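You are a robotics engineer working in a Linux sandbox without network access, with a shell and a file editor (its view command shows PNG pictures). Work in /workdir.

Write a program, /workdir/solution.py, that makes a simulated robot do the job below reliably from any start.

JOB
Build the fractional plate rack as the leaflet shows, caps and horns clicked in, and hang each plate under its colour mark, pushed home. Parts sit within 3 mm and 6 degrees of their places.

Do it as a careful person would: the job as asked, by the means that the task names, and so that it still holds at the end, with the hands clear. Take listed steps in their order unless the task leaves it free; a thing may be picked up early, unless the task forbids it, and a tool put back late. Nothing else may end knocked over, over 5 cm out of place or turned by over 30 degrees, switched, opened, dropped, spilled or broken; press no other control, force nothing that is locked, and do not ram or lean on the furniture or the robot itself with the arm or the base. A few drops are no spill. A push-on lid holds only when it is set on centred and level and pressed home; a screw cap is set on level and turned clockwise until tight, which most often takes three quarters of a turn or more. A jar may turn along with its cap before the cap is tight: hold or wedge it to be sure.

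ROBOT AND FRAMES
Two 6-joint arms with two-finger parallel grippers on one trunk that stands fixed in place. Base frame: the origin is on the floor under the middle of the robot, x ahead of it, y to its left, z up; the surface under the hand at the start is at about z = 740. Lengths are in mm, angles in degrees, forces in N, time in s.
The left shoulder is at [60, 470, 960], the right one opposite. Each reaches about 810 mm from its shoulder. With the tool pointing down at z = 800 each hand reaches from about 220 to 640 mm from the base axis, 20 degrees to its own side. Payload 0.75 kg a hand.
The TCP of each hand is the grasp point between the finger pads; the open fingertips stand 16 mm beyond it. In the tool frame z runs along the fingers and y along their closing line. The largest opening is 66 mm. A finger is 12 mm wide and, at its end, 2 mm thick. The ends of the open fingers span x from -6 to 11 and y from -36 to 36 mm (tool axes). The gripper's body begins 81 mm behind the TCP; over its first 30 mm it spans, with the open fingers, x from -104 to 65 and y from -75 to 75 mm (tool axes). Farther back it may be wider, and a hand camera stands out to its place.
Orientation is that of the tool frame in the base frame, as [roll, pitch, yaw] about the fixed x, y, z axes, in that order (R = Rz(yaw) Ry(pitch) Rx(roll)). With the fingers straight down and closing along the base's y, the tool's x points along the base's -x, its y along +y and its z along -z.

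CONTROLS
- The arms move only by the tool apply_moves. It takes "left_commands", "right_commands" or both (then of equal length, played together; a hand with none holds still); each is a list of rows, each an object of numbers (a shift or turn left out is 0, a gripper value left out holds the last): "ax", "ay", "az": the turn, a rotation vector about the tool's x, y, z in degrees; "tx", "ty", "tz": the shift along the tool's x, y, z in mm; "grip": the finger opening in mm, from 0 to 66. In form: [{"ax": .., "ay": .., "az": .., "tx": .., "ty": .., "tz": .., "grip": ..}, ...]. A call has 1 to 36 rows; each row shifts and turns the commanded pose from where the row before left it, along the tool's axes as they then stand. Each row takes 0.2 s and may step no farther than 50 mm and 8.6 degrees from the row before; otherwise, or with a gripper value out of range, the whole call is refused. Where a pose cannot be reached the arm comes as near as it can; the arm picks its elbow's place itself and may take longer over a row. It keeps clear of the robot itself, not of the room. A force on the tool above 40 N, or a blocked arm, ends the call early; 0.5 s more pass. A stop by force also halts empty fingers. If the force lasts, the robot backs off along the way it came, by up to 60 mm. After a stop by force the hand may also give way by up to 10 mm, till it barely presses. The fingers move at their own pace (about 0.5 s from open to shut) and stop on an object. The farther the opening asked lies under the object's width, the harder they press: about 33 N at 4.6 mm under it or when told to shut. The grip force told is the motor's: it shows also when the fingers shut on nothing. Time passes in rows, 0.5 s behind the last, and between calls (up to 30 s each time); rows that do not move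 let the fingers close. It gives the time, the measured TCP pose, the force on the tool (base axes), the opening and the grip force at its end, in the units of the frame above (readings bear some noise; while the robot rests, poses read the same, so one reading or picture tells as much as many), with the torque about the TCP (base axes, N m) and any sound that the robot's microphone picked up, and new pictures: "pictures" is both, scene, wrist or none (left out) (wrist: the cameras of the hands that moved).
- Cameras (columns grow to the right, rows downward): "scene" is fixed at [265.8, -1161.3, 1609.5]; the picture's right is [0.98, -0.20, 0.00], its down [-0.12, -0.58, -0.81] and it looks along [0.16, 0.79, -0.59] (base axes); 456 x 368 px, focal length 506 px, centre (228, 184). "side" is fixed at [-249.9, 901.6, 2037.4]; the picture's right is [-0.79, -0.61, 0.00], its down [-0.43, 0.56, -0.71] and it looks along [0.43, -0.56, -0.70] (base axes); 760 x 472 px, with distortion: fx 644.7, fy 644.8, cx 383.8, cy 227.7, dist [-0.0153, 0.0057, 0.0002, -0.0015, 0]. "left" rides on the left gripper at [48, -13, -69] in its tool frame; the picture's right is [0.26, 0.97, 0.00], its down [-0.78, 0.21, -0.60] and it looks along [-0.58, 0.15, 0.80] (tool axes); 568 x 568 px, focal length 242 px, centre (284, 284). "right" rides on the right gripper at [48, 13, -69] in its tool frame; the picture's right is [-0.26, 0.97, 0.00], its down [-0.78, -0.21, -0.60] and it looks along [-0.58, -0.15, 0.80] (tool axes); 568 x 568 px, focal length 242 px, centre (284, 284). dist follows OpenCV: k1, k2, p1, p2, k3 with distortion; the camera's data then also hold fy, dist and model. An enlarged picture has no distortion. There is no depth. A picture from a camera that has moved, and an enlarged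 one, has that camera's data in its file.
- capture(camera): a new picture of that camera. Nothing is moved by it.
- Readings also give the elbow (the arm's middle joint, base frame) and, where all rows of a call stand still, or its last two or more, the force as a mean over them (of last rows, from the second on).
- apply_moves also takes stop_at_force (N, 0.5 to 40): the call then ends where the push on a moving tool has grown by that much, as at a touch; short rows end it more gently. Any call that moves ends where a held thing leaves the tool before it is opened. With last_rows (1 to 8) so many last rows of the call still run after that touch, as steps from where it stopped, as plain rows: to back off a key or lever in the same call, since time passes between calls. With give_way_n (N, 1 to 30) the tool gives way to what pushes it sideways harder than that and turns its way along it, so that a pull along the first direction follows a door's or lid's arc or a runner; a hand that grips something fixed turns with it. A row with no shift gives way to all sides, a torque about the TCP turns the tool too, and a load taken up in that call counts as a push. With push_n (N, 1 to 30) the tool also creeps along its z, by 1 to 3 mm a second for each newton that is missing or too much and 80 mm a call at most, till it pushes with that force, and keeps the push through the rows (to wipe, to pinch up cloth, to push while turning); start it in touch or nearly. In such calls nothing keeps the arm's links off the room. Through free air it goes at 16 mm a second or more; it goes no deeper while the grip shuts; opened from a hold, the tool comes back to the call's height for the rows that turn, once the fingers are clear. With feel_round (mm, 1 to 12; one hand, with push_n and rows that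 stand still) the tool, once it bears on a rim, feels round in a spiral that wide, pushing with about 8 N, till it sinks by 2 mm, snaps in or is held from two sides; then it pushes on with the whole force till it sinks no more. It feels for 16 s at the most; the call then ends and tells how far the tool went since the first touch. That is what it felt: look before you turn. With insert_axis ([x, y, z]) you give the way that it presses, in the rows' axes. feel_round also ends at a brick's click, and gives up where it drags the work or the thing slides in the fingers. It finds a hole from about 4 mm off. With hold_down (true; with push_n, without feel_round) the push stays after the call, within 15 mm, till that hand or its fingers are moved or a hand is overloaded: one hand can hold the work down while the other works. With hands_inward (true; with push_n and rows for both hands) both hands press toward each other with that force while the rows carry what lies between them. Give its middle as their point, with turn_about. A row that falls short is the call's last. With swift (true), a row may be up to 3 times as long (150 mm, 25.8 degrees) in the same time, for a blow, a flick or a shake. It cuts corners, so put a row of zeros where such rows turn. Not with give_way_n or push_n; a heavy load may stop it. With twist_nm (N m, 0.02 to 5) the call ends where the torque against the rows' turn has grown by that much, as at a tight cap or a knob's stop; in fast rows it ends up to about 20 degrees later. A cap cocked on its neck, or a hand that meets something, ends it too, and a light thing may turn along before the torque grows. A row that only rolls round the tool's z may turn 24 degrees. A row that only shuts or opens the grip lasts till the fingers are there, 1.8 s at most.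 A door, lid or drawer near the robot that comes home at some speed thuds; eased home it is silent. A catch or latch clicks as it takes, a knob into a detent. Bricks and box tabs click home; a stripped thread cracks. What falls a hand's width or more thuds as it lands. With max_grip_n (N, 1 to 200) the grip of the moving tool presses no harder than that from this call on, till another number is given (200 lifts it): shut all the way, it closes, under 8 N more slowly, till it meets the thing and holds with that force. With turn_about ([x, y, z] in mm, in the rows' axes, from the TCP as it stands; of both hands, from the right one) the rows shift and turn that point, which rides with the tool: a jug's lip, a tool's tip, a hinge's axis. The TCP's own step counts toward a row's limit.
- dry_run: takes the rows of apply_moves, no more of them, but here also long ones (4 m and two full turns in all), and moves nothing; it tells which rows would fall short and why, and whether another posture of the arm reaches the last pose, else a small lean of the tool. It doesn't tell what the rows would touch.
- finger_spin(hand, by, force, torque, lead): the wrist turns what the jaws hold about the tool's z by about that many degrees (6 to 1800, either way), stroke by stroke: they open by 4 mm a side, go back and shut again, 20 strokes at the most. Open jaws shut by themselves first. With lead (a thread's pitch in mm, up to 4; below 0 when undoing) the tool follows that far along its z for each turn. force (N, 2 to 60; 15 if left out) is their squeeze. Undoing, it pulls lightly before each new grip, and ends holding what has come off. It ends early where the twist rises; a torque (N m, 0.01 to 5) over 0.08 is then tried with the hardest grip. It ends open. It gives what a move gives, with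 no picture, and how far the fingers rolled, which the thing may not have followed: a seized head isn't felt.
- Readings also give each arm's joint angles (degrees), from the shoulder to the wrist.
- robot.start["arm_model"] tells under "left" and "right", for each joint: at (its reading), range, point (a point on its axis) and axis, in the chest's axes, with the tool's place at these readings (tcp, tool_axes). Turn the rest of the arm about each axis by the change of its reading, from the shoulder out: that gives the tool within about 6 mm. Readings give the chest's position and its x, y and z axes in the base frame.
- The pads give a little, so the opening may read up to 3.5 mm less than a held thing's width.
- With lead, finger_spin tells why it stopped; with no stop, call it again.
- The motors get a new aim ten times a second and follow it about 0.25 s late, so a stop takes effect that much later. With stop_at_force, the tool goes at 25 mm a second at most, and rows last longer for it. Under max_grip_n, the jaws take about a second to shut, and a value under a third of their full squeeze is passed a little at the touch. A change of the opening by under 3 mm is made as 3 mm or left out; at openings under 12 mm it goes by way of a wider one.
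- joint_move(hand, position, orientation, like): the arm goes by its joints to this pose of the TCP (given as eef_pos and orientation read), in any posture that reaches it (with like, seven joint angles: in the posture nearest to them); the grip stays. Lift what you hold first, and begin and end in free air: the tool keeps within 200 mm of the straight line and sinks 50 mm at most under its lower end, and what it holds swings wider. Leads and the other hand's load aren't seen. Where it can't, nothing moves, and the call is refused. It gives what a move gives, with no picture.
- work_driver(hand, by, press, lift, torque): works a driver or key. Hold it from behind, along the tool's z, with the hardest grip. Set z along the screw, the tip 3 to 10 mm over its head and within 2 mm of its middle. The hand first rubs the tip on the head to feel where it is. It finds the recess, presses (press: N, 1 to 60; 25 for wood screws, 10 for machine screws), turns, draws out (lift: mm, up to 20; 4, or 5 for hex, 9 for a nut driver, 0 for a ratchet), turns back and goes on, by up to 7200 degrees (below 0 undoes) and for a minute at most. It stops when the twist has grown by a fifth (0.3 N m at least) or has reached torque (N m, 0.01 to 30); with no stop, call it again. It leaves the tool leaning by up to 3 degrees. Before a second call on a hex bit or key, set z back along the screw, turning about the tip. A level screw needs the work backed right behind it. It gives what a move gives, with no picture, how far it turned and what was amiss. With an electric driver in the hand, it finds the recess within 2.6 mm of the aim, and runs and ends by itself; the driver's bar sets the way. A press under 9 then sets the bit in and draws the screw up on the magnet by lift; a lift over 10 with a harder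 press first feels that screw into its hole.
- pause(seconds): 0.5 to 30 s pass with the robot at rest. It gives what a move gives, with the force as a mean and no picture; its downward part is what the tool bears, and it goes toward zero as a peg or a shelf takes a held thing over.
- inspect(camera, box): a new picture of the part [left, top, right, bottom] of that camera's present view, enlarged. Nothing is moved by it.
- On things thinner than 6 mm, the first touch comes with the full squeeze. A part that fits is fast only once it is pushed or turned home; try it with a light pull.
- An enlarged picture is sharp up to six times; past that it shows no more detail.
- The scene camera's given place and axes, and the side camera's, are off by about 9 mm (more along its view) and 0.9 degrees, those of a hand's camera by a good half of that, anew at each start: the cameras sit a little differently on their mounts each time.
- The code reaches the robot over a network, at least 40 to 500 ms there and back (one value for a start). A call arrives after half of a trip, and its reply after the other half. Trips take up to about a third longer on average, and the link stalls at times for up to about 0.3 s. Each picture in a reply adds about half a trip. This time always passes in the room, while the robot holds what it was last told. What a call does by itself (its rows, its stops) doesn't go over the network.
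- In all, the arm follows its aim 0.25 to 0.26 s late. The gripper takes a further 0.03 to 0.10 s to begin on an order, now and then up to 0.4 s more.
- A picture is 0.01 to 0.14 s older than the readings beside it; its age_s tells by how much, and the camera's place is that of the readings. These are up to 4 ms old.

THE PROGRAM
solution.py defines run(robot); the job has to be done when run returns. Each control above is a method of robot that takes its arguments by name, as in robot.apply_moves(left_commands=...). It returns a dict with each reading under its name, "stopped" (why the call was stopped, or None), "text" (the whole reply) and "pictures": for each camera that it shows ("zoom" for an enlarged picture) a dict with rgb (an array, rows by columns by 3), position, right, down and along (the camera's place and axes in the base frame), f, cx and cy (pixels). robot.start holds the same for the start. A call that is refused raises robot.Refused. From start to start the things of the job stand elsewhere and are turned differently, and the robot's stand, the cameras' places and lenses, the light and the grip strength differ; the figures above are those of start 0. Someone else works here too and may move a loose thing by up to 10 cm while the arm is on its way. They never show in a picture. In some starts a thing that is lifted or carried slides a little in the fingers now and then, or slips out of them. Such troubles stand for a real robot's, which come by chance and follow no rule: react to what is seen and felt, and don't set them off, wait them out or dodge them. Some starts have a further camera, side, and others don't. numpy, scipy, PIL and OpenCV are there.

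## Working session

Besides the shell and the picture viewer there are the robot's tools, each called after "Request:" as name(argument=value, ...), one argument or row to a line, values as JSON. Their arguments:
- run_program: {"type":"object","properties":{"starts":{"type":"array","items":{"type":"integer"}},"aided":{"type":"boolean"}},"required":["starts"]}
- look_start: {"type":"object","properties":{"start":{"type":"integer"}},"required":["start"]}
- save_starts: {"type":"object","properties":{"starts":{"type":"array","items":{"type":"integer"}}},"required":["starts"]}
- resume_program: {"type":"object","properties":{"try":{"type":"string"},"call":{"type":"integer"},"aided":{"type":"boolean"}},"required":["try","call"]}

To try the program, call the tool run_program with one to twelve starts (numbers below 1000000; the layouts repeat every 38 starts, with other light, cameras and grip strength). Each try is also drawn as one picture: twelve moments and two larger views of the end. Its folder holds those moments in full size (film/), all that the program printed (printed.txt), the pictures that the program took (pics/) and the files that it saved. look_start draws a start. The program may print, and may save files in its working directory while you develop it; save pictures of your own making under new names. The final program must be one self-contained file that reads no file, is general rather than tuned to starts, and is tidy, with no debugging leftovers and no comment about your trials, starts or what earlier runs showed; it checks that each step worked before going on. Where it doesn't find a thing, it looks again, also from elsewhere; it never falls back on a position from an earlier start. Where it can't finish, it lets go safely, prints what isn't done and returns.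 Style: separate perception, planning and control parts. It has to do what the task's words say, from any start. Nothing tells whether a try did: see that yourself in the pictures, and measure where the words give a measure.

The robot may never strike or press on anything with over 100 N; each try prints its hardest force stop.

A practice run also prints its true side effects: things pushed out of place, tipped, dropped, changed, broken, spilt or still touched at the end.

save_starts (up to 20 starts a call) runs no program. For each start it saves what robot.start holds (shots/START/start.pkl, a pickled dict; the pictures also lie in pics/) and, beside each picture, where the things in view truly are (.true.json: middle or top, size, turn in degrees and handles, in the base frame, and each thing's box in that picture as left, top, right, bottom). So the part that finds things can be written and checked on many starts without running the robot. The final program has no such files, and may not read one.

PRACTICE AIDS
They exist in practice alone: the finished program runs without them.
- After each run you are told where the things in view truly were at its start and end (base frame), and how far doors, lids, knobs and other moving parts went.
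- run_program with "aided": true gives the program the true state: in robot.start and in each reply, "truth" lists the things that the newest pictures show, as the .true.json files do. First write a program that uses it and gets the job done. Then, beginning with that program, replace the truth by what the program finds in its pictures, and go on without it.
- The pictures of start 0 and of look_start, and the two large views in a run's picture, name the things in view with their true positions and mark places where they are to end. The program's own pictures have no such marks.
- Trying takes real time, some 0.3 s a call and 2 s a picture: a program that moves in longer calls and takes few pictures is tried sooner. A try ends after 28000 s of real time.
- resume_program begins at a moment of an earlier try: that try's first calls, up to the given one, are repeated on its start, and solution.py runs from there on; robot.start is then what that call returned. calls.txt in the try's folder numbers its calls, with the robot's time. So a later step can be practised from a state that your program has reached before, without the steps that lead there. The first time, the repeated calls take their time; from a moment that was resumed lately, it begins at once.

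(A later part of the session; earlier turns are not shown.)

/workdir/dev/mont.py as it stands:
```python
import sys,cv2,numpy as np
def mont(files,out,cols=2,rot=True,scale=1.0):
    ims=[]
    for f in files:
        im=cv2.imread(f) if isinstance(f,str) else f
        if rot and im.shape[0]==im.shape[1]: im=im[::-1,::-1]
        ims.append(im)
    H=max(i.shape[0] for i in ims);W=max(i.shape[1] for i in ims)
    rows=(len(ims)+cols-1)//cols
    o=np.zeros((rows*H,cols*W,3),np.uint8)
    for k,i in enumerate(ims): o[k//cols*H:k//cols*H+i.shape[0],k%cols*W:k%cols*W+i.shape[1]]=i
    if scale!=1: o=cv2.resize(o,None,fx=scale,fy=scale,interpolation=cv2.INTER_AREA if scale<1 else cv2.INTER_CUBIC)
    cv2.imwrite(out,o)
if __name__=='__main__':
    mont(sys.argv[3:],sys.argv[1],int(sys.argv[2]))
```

```bash
cd /workdir && cat parts/20_models.py parts/35_sight.py
```

```text
# ======================================================================================
# Models of the kit and of the gripper
#
# The kit's frame lies on the table under the middle of the panel's seat: x points away from
# the robot, y along the panel, z up.  Every part has its own x along that x when it is built in.
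# ======================================================================================

TABLE_Z = 740.0
TABLE_COLOUR = (165, 140, 100)
GREY, BLACK, STEEL = (72, 72, 72), (28, 28, 30), (125, 125, 125)
PLYWOOD, RED, PAPER, GRIPPER_GREY = (185, 165, 110), (170, 45, 45), (205, 205, 200), (50, 52, 56)

BASE_TOP, POST_TOP, POST_Y, POST_HALF = 12.0, 112.5, 167.0, 11.5
PANEL_HALF, PANEL_HEIGHT, PANEL_FACE = 170.0, 100.0, -6.0
PANEL_PACKED = (105.0, 0.0, 6.0)
HOLE_HEIGHT, HOLE_PITCH = 56.3, 112.0
HORN_RADIUS, HORN_LENGTH, PEG_LENGTH = 23.7, 52.5, 11.6
CAP_HEIGHT, CAP_TOP = 15.0, 4.0
Ring = namedtuple('Ring', 'radius bore thickness chamfer colour')
RINGS = {'bumper': Ring(35.0, 24.6, 8.0, 1.2, (45, 45, 50)), 'orange': Ring(44.0, 25.2, 4.0, 0.6, (190, 90, 35)),
         'teal': Ring(48.0, 25.2, 6.0, 0.6, (40, 115, 120)), 'white': Ring(52.0, 25.2, 10.0, 0.6, (195, 195, 195))}
MARKS = {'orange': HOLE_PITCH, 'teal': 0.0, 'white': -HOLE_PITCH}
SIDES = (-1, 1)


def panel_solids():
    solids = [block([PANEL_FACE, -PANEL_HALF, 0], [-PANEL_FACE, PANEL_HALF, PANEL_HEIGHT], PLYWOOD)]
    for colour, y in MARKS.items():
        solids.append(block([PANEL_FACE - 0.1, y - 30, PANEL_HEIGHT - 7.2], [PANEL_FACE, y + 30, PANEL_HEIGHT],
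                            RINGS[colour].colour))
        solids.append(Turned([(PANEL_FACE - 0.01, 0), (PANEL_FACE - 0.01, 9.5), (PANEL_FACE, 0)], [],
                             PLYWOOD, (y, HOLE_HEIGHT)))
    return solids


def cap_solids():
    """The origin is at the middle of the cap's underside, which comes to lie on the post."""
    return [block([-15.1, -10.5, 0], [15.1, 10.5, CAP_TOP], RED, 1.0)] + [
        block([s * 12.5, -10.5, CAP_TOP - CAP_HEIGHT], [s * 15.1, 10.5, 0], RED, 0.6) for s in SIDES]


def horn_solids():
    """The origin is at the middle of the horn's body; the peg points along x."""
    nose, back, tip = -HORN_LENGTH / 2, HORN_LENGTH / 2, HORN_LENGTH / 2 + PEG_LENGTH
    profile = [(nose, 0), (nose, 21.0), (nose + 4.9, HORN_RADIUS), (back, HORN_RADIUS), (back, 8.9),
               (tip - 2.1, 8.9), (tip, 6.8), (tip, 0)]
    cores = [(nose, nose + 4.9, 0, 21.0), (nose + 4.9, back, 0, HORN_RADIUS), (back, tip - 2.1, 0, 8.9)]
    return [Turned(profile, cores, BLACK)]


def ring_solids(radius, bore, thickness, chamfer, colour):
    face, rim = thickness / 2, thickness / 2 - chamfer
    front = [(-rim, bore), (-face, bore + chamfer), (-face, radius - chamfer), (-rim, radius)]
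    return [Turned(front + [(-x, r) for x, r in front[::-1]],
                   [(-face, face, bore + chamfer, radius - chamfer), (-rim, rim, bore, radius)], colour)]


SOLIDS = {'panel': panel_solids(), 'cap': cap_solids(), 'horn': horn_solids(),
          **{kind: ring_solids(*size) for kind, size in RINGS.items()}}
LIFTS = {'panel': 45.0, 'cap': 45.0, 'horn': 60.0, 'bumper': 80.0, 'orange': 112.0, 'teal': 112.0, 'white': 112.0}
WEIGHTS = {'panel': 2.5, 'cap': 0.1, 'horn': 1.0, 'bumper': 0.2, 'orange': 1.2, 'teal': 2.4, 'white': 4.9}


class Part(Body):
    """A loose part.

    `firm`: it is held in its place, so cameras can take their bearings from it.
    `built`: it is in its seat on the rack.  `way_out`: the straight move that frees it.
    """

    def __init__(self, kind, where, firm=False):
        super().__init__(kind, SOLIDS[kind], where)
        self.firm, self.built, self.way_out = firm, False, LIFTS[kind] * EZ


def base_solids():
    solids = [block([-85, -190, 0], [35, 190, BASE_TOP], GREY, 1.5)]
    flange = ((11.5, BASE_TOP), (11.5, POST_TOP), (8.3, POST_TOP), (6.5, POST_TOP - 8), (6.5, BASE_TOP))
    for end in SIDES:
        solids.append(block([-11.5, end * 171, BASE_TOP], [11.5, end * 176, POST_TOP], GREY, 0.7))
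        solids += [Hull([(s * x, end * y, z) for y in (158, 171) for x, z in flange], GREY, 0.5) for s in SIDES]
    return solids


def packed_kit(frame):
    """The fixtures, and the parts that come packed in them, for a kit whose frame is given."""
    def part(kind, *position):
        return Part(kind, frame @ pose(position), firm=kind != 'panel')

    fixtures = [Body('base', base_solids(), frame)]
    parts = [part('panel', *PANEL_PACKED)] + [part('horn', 85.6, -240.9 - 80 * k, 26.5) for k in range(3)]
    clips = [block([105 + s * 6.7, y - 10, 0], [105 + s * 10, y + 10, 22], GREY, traced=False)
             for s in SIDES for y in (-110, 110)]
    fixtures.append(Body('holder', clips, frame))
    rails = [block([66, -240.9 - 80 * k + s * 16.7, 0], [105, -240.9 - 80 * k + s * 20.7, 7], STEEL, traced=False)
             for s in SIDES for k in range(3)]
    fixtures.append(Body('cradle', [block([60.1, -432.7, 0], [110.5, -208.3, 1.3], STEEL, 0.5), *rails], frame))
    for y, kinds in ((262.9, ('orange', 'teal', 'orange', 'white', 'teal')),
                     (382.9, ('teal', 'orange', 'white', 'orange', 'teal')), (-392.3, ('bumper',) * 3)):
        solids = [block([-91, y - 36.5, 0], [36 * len(kinds) - 95, y + 36.5, 3.3], STEEL, 0.5)]
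        for slot, kind in enumerate(kinds):
            x, radius, thickness = 36 * slot - 75, RINGS[kind].radius, RINGS[kind].thickness
            parts.append(part(kind, x, y, radius + 3.9))
            solids += [block([x + s * (thickness / 2 + 0.7), y - 31.3, 3.3],
                             [x + s * (thickness / 2 + 3.7), y + 31.3, 28.5], STEEL, 0.5) for s in SIDES]
        fixtures.append(Body('stand', solids, frame))
    keep_out = Hull([(x + depth, y, z) for x, z in ((215, 50), (340, 270)) for depth in (0, 60) for y in (-280, 380)],
                    PAPER, traced=False)
    fixtures.append(Body('leaflet', [keep_out], frame))
    return fixtures, parts


class Scene:
    """What is known to stand on the table."""

    def __init__(self, frame):
        self.fixtures, self.parts = packed_kit(frame)
        self.base, self.panel, self.frame = self.fixtures[0], self.parts[0], frame

    def rack(self):
        return [self.base] + [part for part in self.parts if part.built]

    def bodies(self, *left_out):
        return [body for body in self.fixtures + self.parts if body not in left_out]

    def landmarks(self):
        return self.fixtures + [part for part in self.parts if part.firm]


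TIP, TIP_HALF = np.array([3.7, 0.0, 16.0]), 4.75
FINGER = ((-1.07, -0.34, 15.8), (8.43, 0, 16.5), (-1.07, 1.0, 15.8), (8.43, 1.35, 16.5),
          (-21.3, 5.3, -40), (-21.3, 6, -40), (19.0, 6.2, -40), (19.7, 26.5, -40))
CARRIAGE = [(x, y, z) for x, z in ((-23, -55), (-23, -82), (31, -82), (31, -52), (25, -35), (-15, -35))
            for y in (-1, 24)]
HAND_BODY = [Hull([(x, y, z) for x in (-18, 22) for y in (-75, 75) for z in (-81, -104)]
                  + [(x, y, z) for x in (-34, 36) for y in (-22, 22) for z in (-94, -108)], GRIPPER_GREY, traced=False),
             block([-34, -33, -225], [42, 33, -108], GRIPPER_GREY, traced=False),
             Hull([(x, y, z) for x, z in ((-34, -132), (-80, -135), (-119, -116), (-106, -88), (-34, -108))
                   for y in (-24, 24)], GRIPPER_GREY, traced=False)]


def finger_solids(corners, opening, traced):
    return [Hull([(x, s * (y + opening / 2), z) for x, y, z in corners], GRIPPER_GREY, traced=traced)
            for s in SIDES]


def hand_solids(opening):
    """The gripper in the tool's frame; only the fingers have edges that are looked for."""
    return finger_solids(FINGER, opening, True) + finger_solids(CARRIAGE, opening, False) + HAND_BODY


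# ======================================================================================
# Perception: taking pictures, and keeping the scene and the cameras' poses up to date
# ======================================================================================

def resting_poses(kind):
    """The ways in which a part can lie on the table, at the table's origin."""
    def lying(height, turn, sweep):
        return [pose(height * EZ, rot(yaw * DEG * EZ) @ rot(turn * DEG)) for yaw in range(0, sweep, 30)]

    if kind == 'cap':
        return (lying(CAP_HEIGHT - CAP_TOP, 0 * EX, 180) + lying(10.5, 90 * EX, 360)
                + lying(CAP_TOP, 180 * EX, 180) + lying(15.1, 90 * EY, 360))
    if kind == 'horn':
        return lying(HORN_RADIUS, 0 * EX, 360) + lying(HORN_LENGTH / 2, -90 * EY, 30)
    if kind in RINGS:
        return lying(RINGS[kind].thickness / 2, 90 * EY, 30)
    return []


def panel_poses(frame):
    """The ways in which the panel can stand or lean in and about its holder, for a kit whose frame is given."""
    def standing(x, y, tilt):
        return frame @ pose([x, y, -PANEL_FACE * abs(np.sin(tilt * DEG))], rot(tilt * DEG * EY))

    return ([frame @ pose(PANEL_PACKED)] + [standing(x, y, 0) for x in range(45, 200, 22) for y in (-60, 0, 60)]
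            + [standing(x, 0, tilt) for x in range(50, 170, 30) for tilt in (-55, -40, -20, 20, 40, 70)])


class Sight:
    """The cameras.  Every picture from a hand also improves the calibration of its arm."""

    def __init__(self, link, arms):
        self.link, self.arms, self.scene = link, arms, None
        self.lenses = {name: Lens(data) for name, data in link.start['pictures'].items()}
        self.fixed = {name: given_camera(data) for name, data in link.start['pictures'].items() if name not in arms}

    def camera(self, name):
        return self.fixed[name] if name in self.fixed else self.arms[name].tool @ self.arms[name].eye

    def _picture(self, name, around):
        """A new picture; enlarged around some points if these are given."""
        if around is None:
            data = self.link.call('capture', camera=name)['pictures'][name]
        else:
            lens = self.lenses[name]
            pixels = np.clip(lens.project(self.camera(name), around), 0, lens.size)
            half = np.clip(np.ptp(pixels, axis=0).max() / 2, lens.size.min() / 12, lens.size.min() / 2)
            middle = np.clip((pixels.min(0) + pixels.max(0)) / 2, half, lens.size - half)
            box = [int(v) for v in (*(middle - half), *(middle + half))]
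            data = self.link.call('inspect', camera=name, box=box)['pictures']['zoom']
        if name in self.arms:
            self.arms[name].q = backward(name, given_camera(data) @ inverse(self.arms[name].mount))
        return Picture(data)

    def _view(self, name, pictures):
        camera, arm = self.camera(name), self.arms.get(name)
        doubt = arm.calibration.doubt(arm.q, arm.eye) if arm else spread([6, 6, 10], 0.7, camera[:3, :3])
        return View(camera, pictures, [arm.hand for arm in self.arms.values()], doubt)

    def _take_bearings(self, name, view, unsure=()):
        """Corrects a camera's pose by the landmarks that it sees; false if they do not fit."""
        landmarks = [body for body in self.scene.landmarks() if body not in unsure]
        fit = Fit([view], landmarks, view.camera[:3, 3], view.doubt, self.scene.bodies(*landmarks))
        if fit.good and name in self.arms:
            self.arms[name].recalibrate(inverse(fit.motion) @ view.camera, fit.covariance)
        elif fit.good:
            self.fixed[name] = inverse(fit.motion) @ view.camera
        return fit.good or fit.support < 40

    def look(self, name, around=None, unsure=()):
        """A new view; no bearings are taken from the bodies whose places are unsure."""
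        pictures = [self._picture(name, around)]
        if name in self.arms and not self._take_bearings(name, self._view(name, pictures), unsure):
            self.arms[name].calibration.distrust()
            self._take_bearings(name, self._view(name, pictures), unsure)
        return self._view(name, pictures)

    def close_up(self, name, part):
        return self.look(name, cube(apply(part.pose, part.solids[0].centre), 2 * part.solids[0].radius + 90))

    def follow_rack(self):
        """Finds out whether the rack has slid on the table, and where to."""
        rack = self.scene.rack()
        views = [self.look(name, unsure=rack) for name in self.arms]
        fit = Fit(views, rack, self.scene.base.position, spread([8, 8, 0.01], [0.01, 0.01, 2.5]),
                  self.scene.bodies(*rack))
        ends = apply(self.scene.base.pose, [[0, s * POST_Y, 0] for s in SIDES])
        if fit.good and abs(apply(fit.motion, ends) - ends).max() > 1.0:
            for body in rack:
                body.pose = fit.motion @ body.pose
        return fit.good

    def find_eye(self, arm):
        """Finds where a hand's camera truly sits, from its own fingers."""
        pictures = [self._picture(arm.side, None), self._picture(arm.side, apply(arm.tool, cube(TIP - 10 * EZ, 40)))]
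        fingers = Body('hand', hand_solids(arm.opening), np.eye(4))
        fit = Fit([View(arm.mount, pictures)], [fingers], arm.mount[:3, 3], spread(4, 0.25))
        if fit.good:
            arm.eye = inverse(fit.motion) @ arm.mount
        return fit.good

    def find_kit(self):
        """Finds the kit anywhere on the table; false if it is not in view."""
        views = {name: self._view(name, [self._picture(name, None)]) for name in self.lenses}
        for guess in kit_guesses(list(views.values())):
            frame, quality = match_kit(list(views.values()), guess)
            if quality > 0.55:
                self.scene = Scene(frame)
                for name, view in views.items():
                    self._take_bearings(name, view)
                return True
        return False

    def locate(self, part, guesses, views, prior, pivot=None):
        """Updates a part's pose from the best of some guesses; false if none fits, or only another such part does."""
        others = self.scene.bodies(part)
        fits = [Fit(views, [part.at(guess)], guess[:3, 3] if pivot is None else pivot, prior, others)
                for guess in guesses]
        fit = max(fits, key=lambda fit: (fit.good, fit.score - 0.5 * fit.support))
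        found = fit.good and all(np.linalg.norm(other.position - fit.pose[:3, 3]) > 2.4
                                 for other in others if other.kind == part.kind)
        if found:
            part.pose = fit.pose
        return found

    def overview(self):
        return {name: self.look(name) for name in self.lenses}

    def search(self, part, views):
        """Looks all over the table for a part, by its colour and then closely; false if it is not found."""
        if part.kind == 'panel':
            return self.locate(part, panel_poses(self.scene.frame), list(views.values()), spread([8, 20, 1], [0.5, 5, 4]))
        solid = part.solids[0]
        places = np.array([(x, y, TABLE_Z + 10) for x in range(170, 780, 4) for y in range(-720, 600, 4)], np.float32)
        evidence = np.array([scan(view, solid.colour, places, 0.4 * solid.radius, self.scene.bodies(part), surround=2.0)
                             for view in views.values()])
        for k in peaks(places, evidence.sum(0), 2 * solid.radius, 4):
            names = [list(views)[index] for index in np.argsort(-evidence[:, k])[:2]]
            close = [self.look(name, cube(places[k], 2 * solid.radius + 75)) for name in names]
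            guesses = [on_table(*places[k, :2], 0) @ rest for rest in resting_poses(part.kind)]
            if self.locate(part, guesses, close, spread([8, 8, 1], [1, 1, 15])):
                return True
        return False
```

```bash
cd /workdir && cat parts/30_perception.py
```

```text
# ======================================================================================
# Perception: fitting the models' edges to the pictures
# ======================================================================================

OPPONENT = np.array([[0.58, 0.58, 0.58], [1.2, 0.0, -1.2], [-0.7, 1.4, -0.7]], np.float32)
PEAKS = 4


def shade(rgb):
    """Colours as brightness and two stressed hues, on a scale that ignores the light's level."""
    return np.log(np.asarray(rgb, np.float32) + 20) @ OPPONENT.T


class Lens:
    """How a camera maps points to pixels."""

    def __init__(self, data):
        self.f, self.middle = data['f'], np.array([data['cx'], data['cy']])
        self.size = np.array(data['rgb'].shape[1::-1])

    def project(self, camera, points):
        local = apply(inverse(camera), points)
        return self.middle + self.f * local[..., :2] / np.maximum(local[..., 2:], 1e-3)

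    def rays(self, camera, pixels):
        flat = (np.asarray(pixels, float) - self.middle) / self.f
        return unit(np.concatenate([flat, np.ones_like(flat[..., :1])], axis=-1)) @ camera[:3, :3].T

    def contains(self, pixels, border=3):
        return ((pixels > border) & (pixels < self.size - border)).all(-1)


class Picture(Lens):
    """One picture, free of distortion."""

    def __init__(self, data):
        super().__init__(data)
        self.rgb = np.ascontiguousarray(data['rgb'])
        if 'dist' in data:
            matrix = np.array([[self.f, 0, data['cx'] - 0.5], [0, self.f, data['cy'] - 0.5], [0, 0, 1]])
            self.rgb = cv2.undistort(self.rgb, matrix, np.array(data['dist']))
        self.shades = cv2.GaussianBlur(shade(self.rgb), (0, 0), 0.8)

    def sample(self, pixels):
        grid = (pixels - 0.5).astype(np.float32)
        return cv2.remap(self.shades, grid, None, cv2.INTER_LINEAR, borderMode=cv2.BORDER_REPLICATE)


def given_camera(data):
    axes = Rotation.from_matrix(np.c_[data['right'], data['down'], data['along']]).as_matrix()
    return pose(data['position'], axes)


class View:
    """Pictures taken from one camera pose, the hands that may be in the way, and that pose's covariance."""

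    def __init__(self, camera, pictures, hands=(), doubt=None):
        self.camera, self.pictures, self.hands, self.doubt = camera, pictures, list(hands), doubt


def cast(bodies, eye, rays):
    """The distance to the first solid along each ray, and that solid's colour."""
    distance = np.full(len(rays), np.inf)
    colour = np.tile(np.array(TABLE_COLOUR, float), (len(rays), 1))
    for body in bodies:
        local_eye, local_rays = apply(inverse(body.pose), eye), rays @ body.pose[:3, :3]
        for solid in body.solids:
            toward = solid.centre - local_eye
            span = toward @ toward - solid.radius ** 2
            near = np.nonzero(local_rays @ toward > (np.sqrt(span) if span > 0 else -np.inf))[0]
            if len(near):
                entry = solid.entry(local_eye, local_rays[near])
                first = entry < distance[near]
                distance[near[first]], colour[near[first]] = entry[first], solid.colour
    return distance, colour


class Edges:
    """The points of the bodies' edges that a picture should show."""

    def __init__(self, camera, picture, bodies, others=(), spacing=5.0):
        eye, parts = camera[:3, 3], [[np.zeros((0, n)) for n in (3, 3, 3, 3, 1)]]
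        axis = picture.rays(camera, picture.size / 2)
        cone = np.arccos((picture.rays(camera, [[0, 0], picture.size, picture.size * [0, 1],
                                                picture.size * [1, 0]]) @ axis).min())
        for index, body in enumerate(bodies):
            local_eye, axes = apply(inverse(body.pose), eye), body.pose[:3, :3]
            for solid in body.solids:
                toward = axes @ (solid.centre - local_eye)
                far = np.linalg.norm(toward)
                aside = np.arccos(np.clip(toward @ axis / far, -1, 1))
                if solid.traced and (far < solid.radius or aside < cone + np.arcsin(solid.radius / far)):
                    pitch = spacing * max(far - solid.radius / 2, 50) / picture.f
                    points, tangent, out = solid.outline(local_eye, pitch)
                    parts.append([apply(body.pose, points), tangent @ axes.T, out @ axes.T,
                                  0 * points + solid.colour, np.full((len(points), 1), index)])
        points, tangent, out, inner, owner = (np.vstack(a) for a in zip(*parts))
        self.total = len(points)
        pixels = picture.project(camera, points)
        keep = np.nonzero(picture.contains(pixels) & ((points - eye) @ camera[:3, 2] > 10))[0]
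        far = np.linalg.norm(points[keep] - eye, axis=1)
        beside = points[keep] + out[keep] * (1.5 * far / picture.f)[:, None]
        hit, outer = cast([*bodies, *others], eye, unit(beside - eye))
        seen = hit > far * (1 - 3 / picture.f) - 1.0
        keep, outer = keep[seen], outer[seen]
        step = unit(picture.project(camera, points[keep] + 0.05 * tangent[keep]) - pixels[keep])
        normal = np.c_[-step[:, 1], step[:, 0]]
        away = picture.project(camera, points[keep] + 0.05 * out[keep]) - pixels[keep]
        normal[(normal * away).sum(1) < 0] *= -1
        rim = out[keep].any(1)
        contrast = (shade(outer) - shade(inner[keep])) * rim[:, None]
        signed = np.linalg.norm(contrast, axis=1) > 0.55
        self.index, self.points, self.pixels, self.normal = keep, points[keep], pixels[keep], normal
        self.owner = owner[keep, 0].astype(int)
        self.contrast = unit(contrast) * signed[:, None]
        self.weight = np.where(signed, 1.0, np.where(rim, 0.6, 0.35))
        self.camera, self.picture = camera, picture

    def slopes(self, centre):
        """Pixels that each edge point moves along its normal per unit of twist about centre."""
        local = apply(inverse(self.camera), self.points)
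        across = -(self.normal * local[:, :2]).sum(1) / local[:, 2]
        gain = (np.c_[self.normal, across] * (self.picture.f / local[:, 2:])) @ self.camera[:3, :3].T
        return np.c_[gain, np.cross(self.points - centre, gain)]

    def search(self, reach):
        """The strongest fitting edges within reach along each normal: offsets and strengths."""
        if not len(self.points):
            return np.zeros((0, PEAKS)), np.zeros((0, PEAKS))
        steps = np.arange(-reach - 2, reach + 3.0)
        line = self.pixels[:, None] + steps[:, None] * self.normal[:, None]
        sideways = self.normal[:, None, ::-1] * [-1, 1]
        profile = sum(self.picture.sample(line + k * sideways) for k in (-2, -1, 0, 1, 2)) / 5
        change = (profile[:, 2:] - profile[:, :-2]) / 2
        slope = np.where(self.contrast.any(1)[:, None], np.einsum('nsc,nc->ns', change, self.contrast),
                         0.8 * np.linalg.norm(change, axis=2))
        before, here, after = slope[:, :-2], slope[:, 1:-1], slope[:, 2:]
        height = np.where((here >= before) & (here > after), np.maximum(here - 0.012, 0), 0)
        place = steps[2:-2] + 0.5 * (before - after) / np.minimum(before - 2 * here + after, -1e-6)
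        best = np.argsort(-height, axis=1)[:, :PEAKS]
        height = np.take_along_axis(height, best, axis=1)
        return np.take_along_axis(place, best, axis=1), height / (height + 0.05)

    def tolerance(self):
        """How far, in pixels, a true edge may lie off the model's."""
        far = np.linalg.norm(self.points - self.camera[:3, 3], axis=1)
        return np.hypot(0.7, 0.2 * self.picture.f / far)

    def agreement(self):
        """For each point, how well an edge lies on it, from 0 to 1."""
        slack = 1.5 * self.tolerance()[:, None]
        offset, strength = self.search(int(3 + slack.max(initial=0)))
        return (np.minimum(2 * strength, 1) * np.exp(-0.5 * (offset / slack) ** 2)).max(1)


class Fit:
    """The rigid motion of some bodies that lays their edges on those in the pictures.

    Cameras disagree a little, so each of several views has a small shift of its own; these follow the twist.
    """

    PASSES, TRIALS, KEPT = 4, 500, 8
    WORTH, DISAGREEMENT = 0.12, 0.8

    def __init__(self, views, bodies, centre, prior, others=()):
        self.views, self.bodies, self.others = views, bodies, others
        prior = block_diag(prior, np.eye(3 * len(views)) * (self.DISAGREEMENT if len(views) > 1 else 1e-3) ** 2)
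        self.centre, self.prior = np.array(centre, float), np.linalg.inv(prior)
        self.twist, self.covariance = np.zeros(len(prior)), prior
        self.random = np.random.default_rng(0)
        window = prior
        for turn in range(self.PASSES):
            if not self._improve(window, turn):
                break
            window = np.linalg.inv(np.linalg.inv(0.3 * window) + np.linalg.inv(self.covariance) / 150)
        self._judge()
        self.twist, self.covariance = self.twist[:6], self.covariance[:6, :6]
        self.motion = motion(self.twist, self.centre)
        self.pose = self.motion @ bodies[0].pose

    def _edges(self):
        """The edges in each picture, with the number of its view."""
        bodies = [body.at(motion(self.twist[:6], self.centre) @ body.pose) for body in self.bodies]
        return [(Edges(shifted(view.camera, -shift), picture, bodies, [*self.others, *view.hands]), number)
                for number, (view, shift) in enumerate(zip(self.views, self.twist[6:].reshape(-1, 3)))
                for picture in view.pictures]

    def _improve(self, window, turn):
        found = []
        for edges, number in self._edges():
            if len(edges.points):
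                slopes = edges.slopes(self.centre + self.twist[:3])
                slopes = np.c_[slopes, np.kron(np.eye(len(self.views))[number], slopes[:, :3])]
                doubt = np.percentile(np.sqrt(np.einsum('ni,ij,nj->n', slopes, window, slopes)), 75)
                found.append((2.5 * doubt + 3, edges, slopes))
        if not found:
            return False
        limit = max(45, min(reach for reach, _, _ in found))
        parts = [(slopes, *edges.search(int(min(reach, 70))), edges.weight,
                  np.hypot(edges.tolerance(), 0.06 * reach * (turn < self.PASSES - 1)))
                 for reach, edges, slopes in found if reach <= limit]
        slopes, offset, strength, weight, slack = (np.concatenate(a) for a in zip(*parts))
        strength = strength * weight[:, None]
        if (strength[:, 0] > 0).sum() < 6:
            return False
        slopes, offset = slopes / slack[:, None], offset / slack[:, None]
        steps = np.zeros((1, len(self.twist)))
        if turn < self.PASSES - 1:
            steps = np.r_[steps, self._guesses(slopes, offset, strength, window)]
        for _ in range(6):
            miss = offset - (steps @ slopes.T)[..., None]
            match = strength * np.exp(-0.25 * miss ** 2)
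            pick = match.argmax(2)[..., None]
            match, miss = (np.take_along_axis(a, pick, 2)[..., 0] for a in (match, miss))
            weighted = self.WORTH * match[..., None] * slopes
            information = weighted.transpose(0, 2, 1) @ slopes + self.prior
            pull = np.einsum('hni,hn->hi', weighted, miss) - (self.twist + steps) @ self.prior
            steps = steps + np.linalg.solve(information, pull[..., None])[..., 0]
        best = self._scores(steps, slopes, offset, strength).argmax()
        turned = rotvec(rot(steps[best, 3:6]) @ rot(self.twist[3:6]))
        self.twist = self.twist + steps[best]
        self.twist[3:6] = turned
        self.covariance = np.linalg.inv(information[best])
        return True

    def _guesses(self, slopes, offset, strength, window):
        """The best of many motions, each made to fit a few edges drawn at random."""
        odds = strength.ravel() ** 2
        drawn = self.random.choice(odds.size, (self.TRIALS, 6), p=odds / odds.sum())
        used = np.arange(6) < self.random.integers(3, 7, (self.TRIALS, 1))
        rows, goal = slopes[drawn // PEAKS] * used[..., None], offset.ravel()[drawn]
        steps = np.linalg.solve(rows.transpose(0, 2, 1) @ rows + np.linalg.inv(window),
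                                np.einsum('hni,hn->hi', rows, goal)[..., None])[..., 0]
        few = slice(None, None, len(slopes) // 400 + 1)
        scores = self._scores(steps, slopes[few] / 1.5, offset[few] / 1.5, strength[few] * few.step)
        return steps[np.argsort(-scores)[:self.KEPT]]

    def _scores(self, steps, slopes, offset, strength):
        miss = (offset - (steps @ slopes.T)[..., None]).astype(np.float32)
        twists = self.twist + steps
        return (2 * self.WORTH * (strength * np.exp(-0.25 * miss ** 2)).max(2).sum(1)
                - 0.5 * np.einsum('hi,ij,hj->h', twists, self.prior, twists))

    def _judge(self):
        """`support`: the weight of the edge points in view; `quality`: the share of it that is met."""
        self.edges = [edges for edges, _ in self._edges()]
        self.support = sum(edges.weight.sum() for edges in self.edges)
        self.score = sum(edges.weight @ edges.agreement() for edges in self.edges)
        self.quality = self.score / max(self.support, 1e-9)
        self.good = self.quality > 0.5 and self.support > 12


# ======================================================================================
# Perception: looking for things by their colour
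# ======================================================================================

PALETTE = shade([TABLE_COLOUR, RED, GREY, BLACK, (200, 170, 40), (50, 125, 65)]
                + [RINGS[kind].colour for kind in MARKS])
TABLE_GRID = np.array([(x, y, TABLE_Z) for x in range(200, 740, 20) for y in range(-640, 560, 20)])


def likeness(view, colour):
    """For each pixel of a view's first picture, how likely it shows a thing of that colour."""
    picture = view.pictures[0]
    pixels = picture.project(view.camera, TABLE_GRID)
    table = picture.sample(pixels[picture.contains(pixels)][None])[0]
    wooden = table[:, 1] >= np.percentile(table[:, 1], 50)
    shades = picture.shades - np.median(table[wooden], axis=0) + PALETTE[0]
    odds = np.exp(-0.5 * (((shades[:, :, None] - PALETTE) / np.float32([0.7, 0.25, 0.25])) ** 2).sum(-1) ** 0.75)
    alike = np.linalg.norm((PALETTE - shade(colour)) * [0.25, 1, 1], axis=1) < 0.3
    return odds[..., alike].sum(-1) / (odds.sum(-1) + 1e-9)


def covered(view, bodies):
    """The pixels of a view's first picture that the bodies cover."""
    picture = view.pictures[0]
    mask = np.zeros(picture.size[::-1], np.uint8)
    for body in bodies:
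        for solid in body.solids:
            points = apply(body.pose, solid.corners if isinstance(solid, Hull) else solid.skin(20))
            points = points[(points - view.camera[:3, 3]) @ view.camera[:3, 2] > 5]
            if len(points) > 2:
                cv2.fillConvexPoly(mask, cv2.convexHull(picture.project(view.camera, points).astype(np.int32)), 1)
    return mask


def scan(view, colour, points, blur, known=(), surround=0.0):
    """The evidence for a colour at each of the points, above zero if it is there.

    Where known bodies cover a point, or it lies outside the picture, there is no evidence.
    """
    picture = view.pictures[0]
    free = 1.0 - cv2.dilate(covered(view, [*known, *view.hands]), np.ones((3, 3), np.uint8))
    alike = (likeness(view, colour) * free).astype(np.float32)
    width = blur * picture.f / np.linalg.norm(points.reshape(-1, 3).mean(0) - view.camera[:3, 3])
    evidence = (cv2.GaussianBlur(alike - np.float32(0.1 * free), (0, 0), width)
                - surround * cv2.GaussianBlur(alike, (0, 0), 4 * width))
    pixels = picture.project(view.camera, points)
    column, row = np.moveaxis(np.clip(pixels, 0, picture.size - 1).astype(int), -1, 0)
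    return evidence[row, column] * picture.contains(pixels, 0)


def on_table(x, y, yaw, height=0.0):
    return pose([x, y, TABLE_Z + height], rot(yaw * EZ))


def peaks(places, scores, apart, count):
    """The indices of the highest scores whose places lie apart from each other."""
    scores = np.array(scores, float)
    for _ in range(count):
        best = scores.argmax()
        yield best
        scores[np.linalg.norm(places - places[best], axis=1) < apart] = -np.inf


def kit_guesses(views):
    """The frames of the kit at which its plates and its dark parts best match the pictures."""
    _, parts = packed_kit(np.eye(4))
    samples = {RINGS[kind].colour: np.vstack([apply(p.pose, p.solids[0].skin(60)[::4]) for p in parts if p.kind == kind])
               for kind in ('orange', 'teal')}
    samples[GREY] = np.array([(x, y, BASE_TOP) for x in (-70, -25, 20) for y in range(-170, 171, 68)]
                             + [p.position for p in parts if p.kind in ('horn', 'bumper')] * 3)
    places = np.array([(x, y, TABLE_Z) for x in range(340, 641, 10) for y in range(-400, 401, 10)])
    yaws = np.arange(-20, 21, 4) * DEG
    score = 0
    for colour, points in samples.items():
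        points = places[:, None, None] + np.array([points @ rot(yaw * EZ).T for yaw in yaws])
        score += sum(scan(view, colour, points.astype(np.float32), 8).mean(-1) for view in views)
    return [on_table(*places[k, :2], yaws[score[k].argmax()]) for k in peaks(places, score.max(1), 40, 12)]


def match_kit(views, frame):
    """Refines a guess of the kit's frame; also tells how well the kit then fits the pictures."""
    level = np.eye(6)[:, [0, 1, 5]]
    for unknown in (spread([20, 20, 0], [0, 0, 4]), spread([8, 8, 0], [0, 0, 1.5])):
        fixtures, parts = packed_kit(frame)
        packed = fixtures + [part for part in parts if part.kind != 'panel']
        information, pull, fits = 1e-9 * np.eye(3), np.zeros(3), []
        for view in views:
            lever = pose_slopes(lambda twist: motion(twist, view.camera[:3, 3]) @ frame, np.zeros(6))
            doubt = lever @ view.doubt @ lever.T
            fits.append(Fit([view], packed, frame[:3, 3], doubt + unknown))
            if fits[-1].good:
                weight = level.T @ np.linalg.inv(doubt + fits[-1].covariance)
                information, pull = information + weight @ level, pull + weight @ fits[-1].twist
        frame = moved(frame, level @ np.linalg.solve(information, pull))
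    return frame, sum(fit.score for fit in fits) / max(sum(fit.support for fit in fits), 300)
```

```bash
cd /workdir && dev/lg 31 432 460 2 | cut -c1-250
```

```text
432 l move 46 err [0.7 0.7 -0.5 0.2 0.4 -0.2] F[7. -8.5 -3.8] g0.0
433 r move 329 err [0.1 -0.9 -1.7 -0.4 0.4 0.2] F[-4.3 -4.1 1.7] g65.5
435 guesses 118@-23.6,67 119@-24.1,67 121@-24.6,67 118@-25.2,67 -93@-37.5,67 -112@-41.3,66 -112@-51.2,67 -117@-53.0,67 -234@-62.6,67
435 meas orange q0.80/404 d[3.4 -0.1 0.1 -0. -0.6 -0.2] at [-24.6 112. 66.9] r[-9.1 -0.6 -0.3] err [-0.6 -0. 0.9] yaw -90.0 tilt 91 
435 === STEP 12 orange plate 4
435 grasp orange 0.5 left w4.0 q[5 39 88 -40 68 -59] z[-0. -0.6 -0.8] q[-43 40 70 -4 66 53] z[-0. -0.2 -1.]
436 l move 362 err [-2.5 -0.5 -3.7 -0.7 0.6 0.1] F[-10.1 -0.4 2.1] g22.1
438 l move 32 err [3. 1.8 2.8 -0. -0.7 0.1] F[-10. -0.4 5.6] g22.1
439 l move 1 err [2.1 1.3 3.6 -0.1 -0.5 0.2] F[1.4 3.2 8.6] g22.1
440 l move 1 err [2.2 1.2 2.7 -0. -0.9 0.1] F[1.8 2.6 11.5] g22.1
441 l move 1 err [1.2 1.1 3.4 -0.1 -0.5 0.1] F[-2.2 2.7 12.6] g22.1
443 l move 7 err [10.1 8. 14.5 -0. -2.6 1.2] F[12.2 4.6 11.1] g22.1
444 l move 0 err [9.8 8.2 15.2 -0.1 -2.5 1.2] F[8. 7.2 28.6] g22.1
445 l move 0 err [9.8 8.3 15.3 -0.2 -2.6 1.2] F[-1.6 7.8 35.3] g22.1
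446 TEXT stopped in row 3 (left hand): the force on the tool passed its limit at 40 N (the readings are from after the stop); the commanded pose is now the measured one
orange plate 4: the left arm has met something
449 rack q0.68/708 d[1.4 0.6 -0. -0. -0. 0.3] at [1.4 0.6 -0.] [-0. -0. 0.3] 
453 grasp orange 0.6 left w4.0 q[8 43 88 -49 73 -51] z[0. -0.8 -0.6] q[-43 40 70 -4 67 53] z[0. -0.2 -1.]
454 l move 23 err [-6.4 -37. 0.8 -1.5 -0.3 -5.3] F[-4.7 -8. 18.4] g22.1
456 TEXT stopped in row 4 (left hand): the force on the tool passed its limit at 46 N (the readings are from after the stop); the commanded pose is now the measured one
orange plate 4: the left arm has met something
459 rack q0.66/781 d[-0.1 -0.3 -0. -0. -0. -0.] at [1.4 0.6 -0.] [-0. -0. 0.3] 
```

```bash
cd /workdir && ls runs/031_start2 | grep -E "43[6-9]|44[0-9]" | head -20; ls runs/031_start2/film | head -20
```

```text
d449_rack.jpg
00_0s.png
01_42s.png
02_86s.png
03_126s.png
04_181s.png
05_297s.png
06_421s.png
07_650s.png
08_761s.png
09_857s.png
10_908s.png
11_946s.png
```

View /workdir/runs/031_start2/film.png

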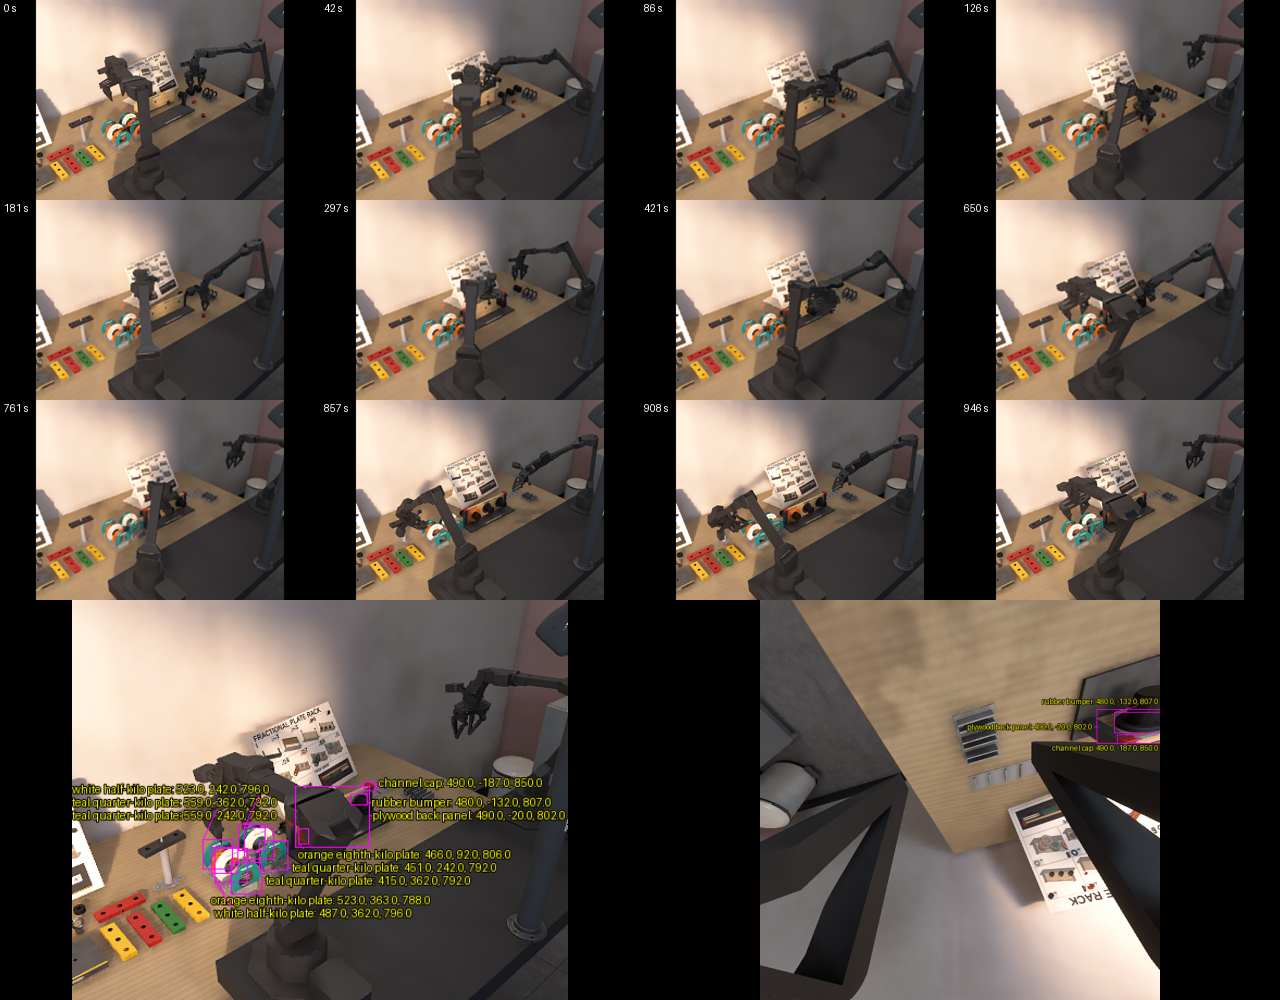

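```bash
cd /workdir && cat dev/g.py | head -60; ls runs/031_start2/pics | sed -n '1,12p'; ls runs/031_start2/pics | grep -E "^4(3[5-9]|4[0-9])"; ls shots/2 shots/2/pics
```

```text
import sys,pickle;sys.path.insert(0,'/workdir');sys.path.insert(0,'/workdir/dev')
from core import *
from mont import mont
np.set_printoptions(precision=2,suppress=True,linewidth=200)
def tcp_of(s,h): return pose(s[h+'_eef_pos'],Rotation.from_euler('xyz',s[h+'_orientation'],degrees=True).as_matrix())
def nominal_eye(h):
    d=pickle.load(open('/workdir/shots/0/start.pkl','rb'));return inverse(tcp_of(d,h))@given_camera(d['pictures'][h])
def bright(rgb,gam=.7): return np.ascontiguousarray((255*(rgb[:,:,::-1]/255.)**gam).astype(np.uint8))
def wire(im,pic,cam,bodies,col=(0,255,0)):
    for b in bodies:
        for s in b.solids:
            if isinstance(s,Hull):
                for a,d in zip(s.start,s.span):
                    P=apply(b.pose,[a,a+d])
                    if (apply(inverse(cam),P)[:,2]<20).any(): continue
                    p=(pic.project(cam,P)-.5)*16;cv2.line(im,tuple(p[0].astype(int).tolist()),tuple(p[1].astype(int).tolist()),col,1,cv2.LINE_AA,4)
            else:
                P=apply(b.pose,s.outline(apply(inverse(b.pose),cam[:3,3]),2)[0])
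                for p in pic.project(cam,P[apply(inverse(cam),P)[:,2]>20]): cv2.circle(im,(int((p[0]-.5)*16),int((p[1]-.5)*16)),10,col,-1,cv2.LINE_AA,4)
    return im
def overlay(e,gam=.7):
    im=bright(e.picture.rgb,gam);a=e.agreement()
    for p,k in zip(e.pixels,a): cv2.circle(im,(int((p[0]-.5)*16),int((p[1]-.5)*16)),16,(0,255,0) if k>.4 else (0,0,255),-1,cv2.LINE_AA,4)
    return im
def loadpic(f):
    r=pickle.load(open(f,'rb'));d=list(r['pictures'].values())[0];return r,Picture(d),given_camera(d)
def _ss(s,d): s.__dict__.update(d);s.shades=cv2.GaussianBlur(shade(s.rgb),(0,0),0.8)
Picture.__setstate__=_ss
000_left.json
000_left.png
000_right.json
000_right.png
000_scene.json
000_scene.png
000_side.json
000_side.png
002_left.json
002_left.png
003_zoom.json
003_zoom.png
442_left.json
442_left.png
shots/2:
pics
start.pkl

shots/2/pics:
000_left.json
000_left.png
000_left.true.json
000_right.json
000_right.png
000_right.true.json
000_scene.json
000_scene.png
000_scene.true.json
000_side.json
000_side.png
000_side.true.json
```

```bash
cd /workdir && cat dev/debug.py
```

```text
# ---------------- development only ----------------
import pickle, base64, sys, io, time, traceback, types
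np.set_printoptions(precision=1, suppress=True, linewidth=250)
class D: dump=True; fits=[]; calls=0; n=0; t=0; worker=None; truth=[]; robot=None; stop=None; state=None; save=True
_out=open('log.txt','a');_print=print
def print(*a): _print(*a,file=_out,flush=True)
def log(*a): print(f'[{D.calls} {D.t:.0f}s]',*a)
def dd(x): return np.asarray(x)*[1,1,1,57.3,57.3,57.3]
class Spy:
    class Refused(Exception): pass
    def __init__(s,r): s.r=r;s.start=r.start
    def __getattr__(s,n):
        if n.startswith('__') or n=='r': raise AttributeError(n)
        f=getattr(s.r,n)
        def g(**k):
            rep=f(**k);D.calls+=1;D.t=rep.get('time_s',D.t)
            if rep.get('truth'): D.truth=rep['truth']
            if n=='apply_moves':
                extra=[l for l in rep['text'].split('\n') if not l.startswith(('left_','right_','chest','time_s','right joints','left joints','truth','stops so far'))]
                if extra: log('   TEXT',' | '.join(extra)[:400])
            return rep
        return g
    def __getstate__(s): return {}
def kit(p):
    return inverse(D.worker.scene.fixtures[1].pose)@p
def truth_of(part):
    if not D.truth or D.worker.scene is None: return ''
    y0=min((-120,-70,-20,30),key=lambda y:abs(y-D.worker.scene.fixtures[1].pose[1,3]));c=apply(kit(part.pose),[0,0,50] if part.kind=='panel' else [0,0,-3.5] if part.kind=='cap' else [0,0,0])
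    L=[t for t in D.truth if part.kind in t['name']]
    if not L: return ''
    t=min(L,key=lambda t:np.linalg.norm(np.array(t['centre'])-[490,y0,740]-c));return f"err {c-(np.array(t['centre'])-[490,y0,740])} yaw {t.get('yaw')} tilt {t.get('tilt')}"
def shot(fit,name):
    if not D.save: return
    ims=[]
    for e in fit.edges:
        im=np.ascontiguousarray((255*(e.picture.rgb[:,:,::-1]/255.)**.75).astype(np.uint8))
        for p,k in zip(e.pixels,e.agreement()): cv2.circle(im,(int((p[0]-.5)*16),int((p[1]-.5)*16)),14,(0,255,0) if k>.4 else (0,0,255),-1,cv2.LINE_AA,4)
        if im.shape[0]==im.shape[1]: im=im[::-1,::-1]
        ims.append(cv2.resize(im,(im.shape[1]*568//im.shape[0],568)))
    cv2.imwrite(f'd{D.calls:03d}_{name}.jpg',np.hstack(ims))
def wrap(cls,name,after=None,before=None):
    f=getattr(cls,name)
    def g(s,*a,**k):
        b=before(s,*a,**k) if before else None
        r=f(s,*a,**k)
        if after: after(s,r,b,*a,**k)
        return r
    setattr(cls,name,g)
_fi=Fit.__init__
def _init(s,*a,**k): _fi(s,*a,**k);s.bodies=[b.at(b.pose) for b in s.bodies];D.fit=s;D.fits=D.fits[-40:]+[s]
Fit.__init__=_init
def a_bear(s,r,b,name,view,*a):
    f=D.fit;log(f'   bear {name} q{f.quality:.2f}/{f.support:.0f} {dd(f.twist)}'+('' if r else ' BAD'))
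    if not r: shot(f,'bear')
wrap(Sight,'_take_bearings',a_bear)
def a_meas(s,r,b,part,views,*a,**k):
    f=D.fit;P=kit(f.pose);log(f'   meas {part.kind} q{f.quality:.2f}/{f.support:.0f} d{dd(f.twist)} sd{np.sqrt(np.diag(f.covariance))[:3]} at {P[:3,3]} r{rotvec(P)/DEG}',truth_of(part),'' if r else 'BAD');shot(f,part.kind)
    arm=D.worker.holder(part)
    if arm and part.kind in RINGS: log('   tip radii',np.linalg.norm(apply(inverse(part.pose)@arm.tool,np.array(FINGER[:2]))[:,1:],axis=1))
    if D.dump: pickle.dump((part,views,a,k,s.scene,D.truth),open(f'view{D.calls:03d}.pkl','wb'))
    if D.save and not r: pickle.dump((part,views,a,k,s.scene),open(f'bad{D.calls:03d}.pkl','wb'))
def a_loc(s,r,b,part,guesses,views,*a,**k):
    fits=D.fits[-len(guesses):];D.fit=max(fits,key=lambda fit:(fit.good,fit.score-.5*fit.support))
    if len(guesses)>1: log('   guesses',*[f'{f.score-.5*f.support:.0f}@{kit(f.pose)[0,3]:.1f},{kit(f.pose)[2,3]:.0f}' for f in fits[:9]]);a_meas(s,r,b,part,views,*a,**k)
wrap(Sight,'locate',a_loc)
wrap(Sight,'find_eye',lambda s,r,b,arm:log('eye',arm.side,round(D.fit.quality,2),dd(D.fit.twist)))
wrap(Sight,'find_kit',lambda s,r,b:log('kit',r and (s.scene.base.pose[:3,3],rotvec(s.scene.base.pose)/DEG)))
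def all_truth(kind):
    y0=min((-120,-70,-20,30),key=lambda y:abs(y-D.worker.scene.frame[1,3]))
    return [((np.array(t['centre'])-[490,y0,740]).astype(int).tolist(),t.get('yaw'),t.get('tilt')) for t in D.truth if kind in t['name']]
def b_search(s,part,views):
    log('search for',part.kind,all_truth(part.kind))
    if D.calls>30: pickle.dump((part,views,s.scene,D.truth),open(f'search{D.calls:03d}.pkl','wb'))
wrap(Sight,'search',lambda s,r,b,part,*a,**k:log('search',part.kind,r),b_search)
def a_follow(s,r,b,*legs,touching=False,**k):
    path=legs[-1]
    e=difference(s.tool,s.calibration.tool(path[-1]));log(f'  {s.side[0]} {"touch" if touching else "move"} {np.linalg.norm(s.tool[:3,3]-b):.0f} err {dd(e)} dq{((s.q-path[-1])/DEG*100).round().astype(int)} F{s.force} g{s.opening}')
wrap(Arm,'follow',a_follow,lambda s,*a,**k:s.tool[:3,3])
wrap(Arm,'grip',lambda s,r,b,o:log(f'  {s.side[0]} grip {o} -> {s.opening} {s.reply[s.side+"_grasp_force"]}N'))
_call=Arm._call
def call(s,rows,**k):
    T=s.tool;r=_call(s,rows,**k)
    if D.push is not None: log(f'  {s.side[0]} push {D.push:.0f} moved {dd(difference(s.tool,T))} F{s.force} g{s.opening}');D.push=None
    return r
Arm._call=call;D.push=None
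wrap(Arm,'exert',None,lambda s,p,*f:setattr(D,'push',np.linalg.norm(f,axis=1).max()))
def show_plan(what,t):
    if t.arm: log(f' {what} {t.cost:.1f} {t.arm.side} w{t.grasp.width}',*[f'q{(t.arm.calibration.joints(T)/DEG).round().astype(int)} z{T[:3,2]}' for T in t.tools])
    else: log(what,'none')
wrap(Worker,'grasp',None,lambda s,part,plan:show_plan('grasp '+part.kind,plan))
wrap(Worker,'carry',None,lambda s,plan,place:show_plan('carry',plan))
wrap(Worker,'_touch',None,lambda s,r,w:log(' touch plan',r[0].side,apply(kit(r[1]),TIP),r[1][:3,2],r[1][:3,0],'q',(r[0].calibration.joints(r[1])/DEG).round().astype(int)))
def a_rack(s,r,b):
    P=kit(s.scene.base.pose);log(f' rack q{D.fit.quality:.2f}/{D.fit.support:.0f} d{dd(D.fit.twist)} at',P[:3,3],rotvec(P)/DEG,'' if r else 'BAD');shot(D.fit,'rack')
wrap(Sight,'follow_rack',a_rack)
wrap(Job,'review',None,lambda s,st:log('=== REVIEW',len(st)))
class Stop(BaseException): pass
def b_do(s,step,**k):
    k=s.steps.index(step);log('=== STEP',k,step.name)
    s.worker.link.start=None
    for a in s.worker.arms.values(): a.reply=None
    pickle.dump((D.calls,k,s),open(f'state{k:02d}.pkl','wb'))
    if D.stop is not None and k>=D.stop: raise Stop
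wrap(Job,'do',None,b_do)
def _gs(s): return {k:v for k,v in s.__dict__.items() if k!='shades'}
Picture.__getstate__=_gs
_wi=Worker.__init__
def wi(s,r): D.worker=s;_wi(s,r)
Worker.__init__=wi
_mod=types.ModuleType('core');_mod.__dict__.update({k:v for k,v in globals().items() if not k.startswith('__')});sys.modules['core']=_mod
for _k,_v in list(globals().items()):
    if isinstance(_v,type) and _v.__module__==globals().get('__name__'): _v.__module__='core'
_run=run
def run(robot):
    spy=Spy(robot);Spy.Refused=robot.Refused
    try:
        if robot.start['time_s']==0: return _run(spy)
        import zlib
        state=min(D.states,key=lambda e:abs(e[0]-robot.start['time_s']));D.stop=state[2]
        D.calls,k,rack=pickle.loads(zlib.decompress(base64.b64decode(state[1])));D.worker=w=rack.worker;w.link.robot=spy
        resume(rack,k)
    except Stop: log('stopped for practice')
    except Exception as e: traceback.print_exc(file=_out);_print('CRASH',repr(e)[:150],D.calls)
    finally: log('cpu',round(time.process_time()))
def resume(rack,k):
    try: rack.build()
    except Trouble as e: print('Stopped',e)
    rack.leave()
```

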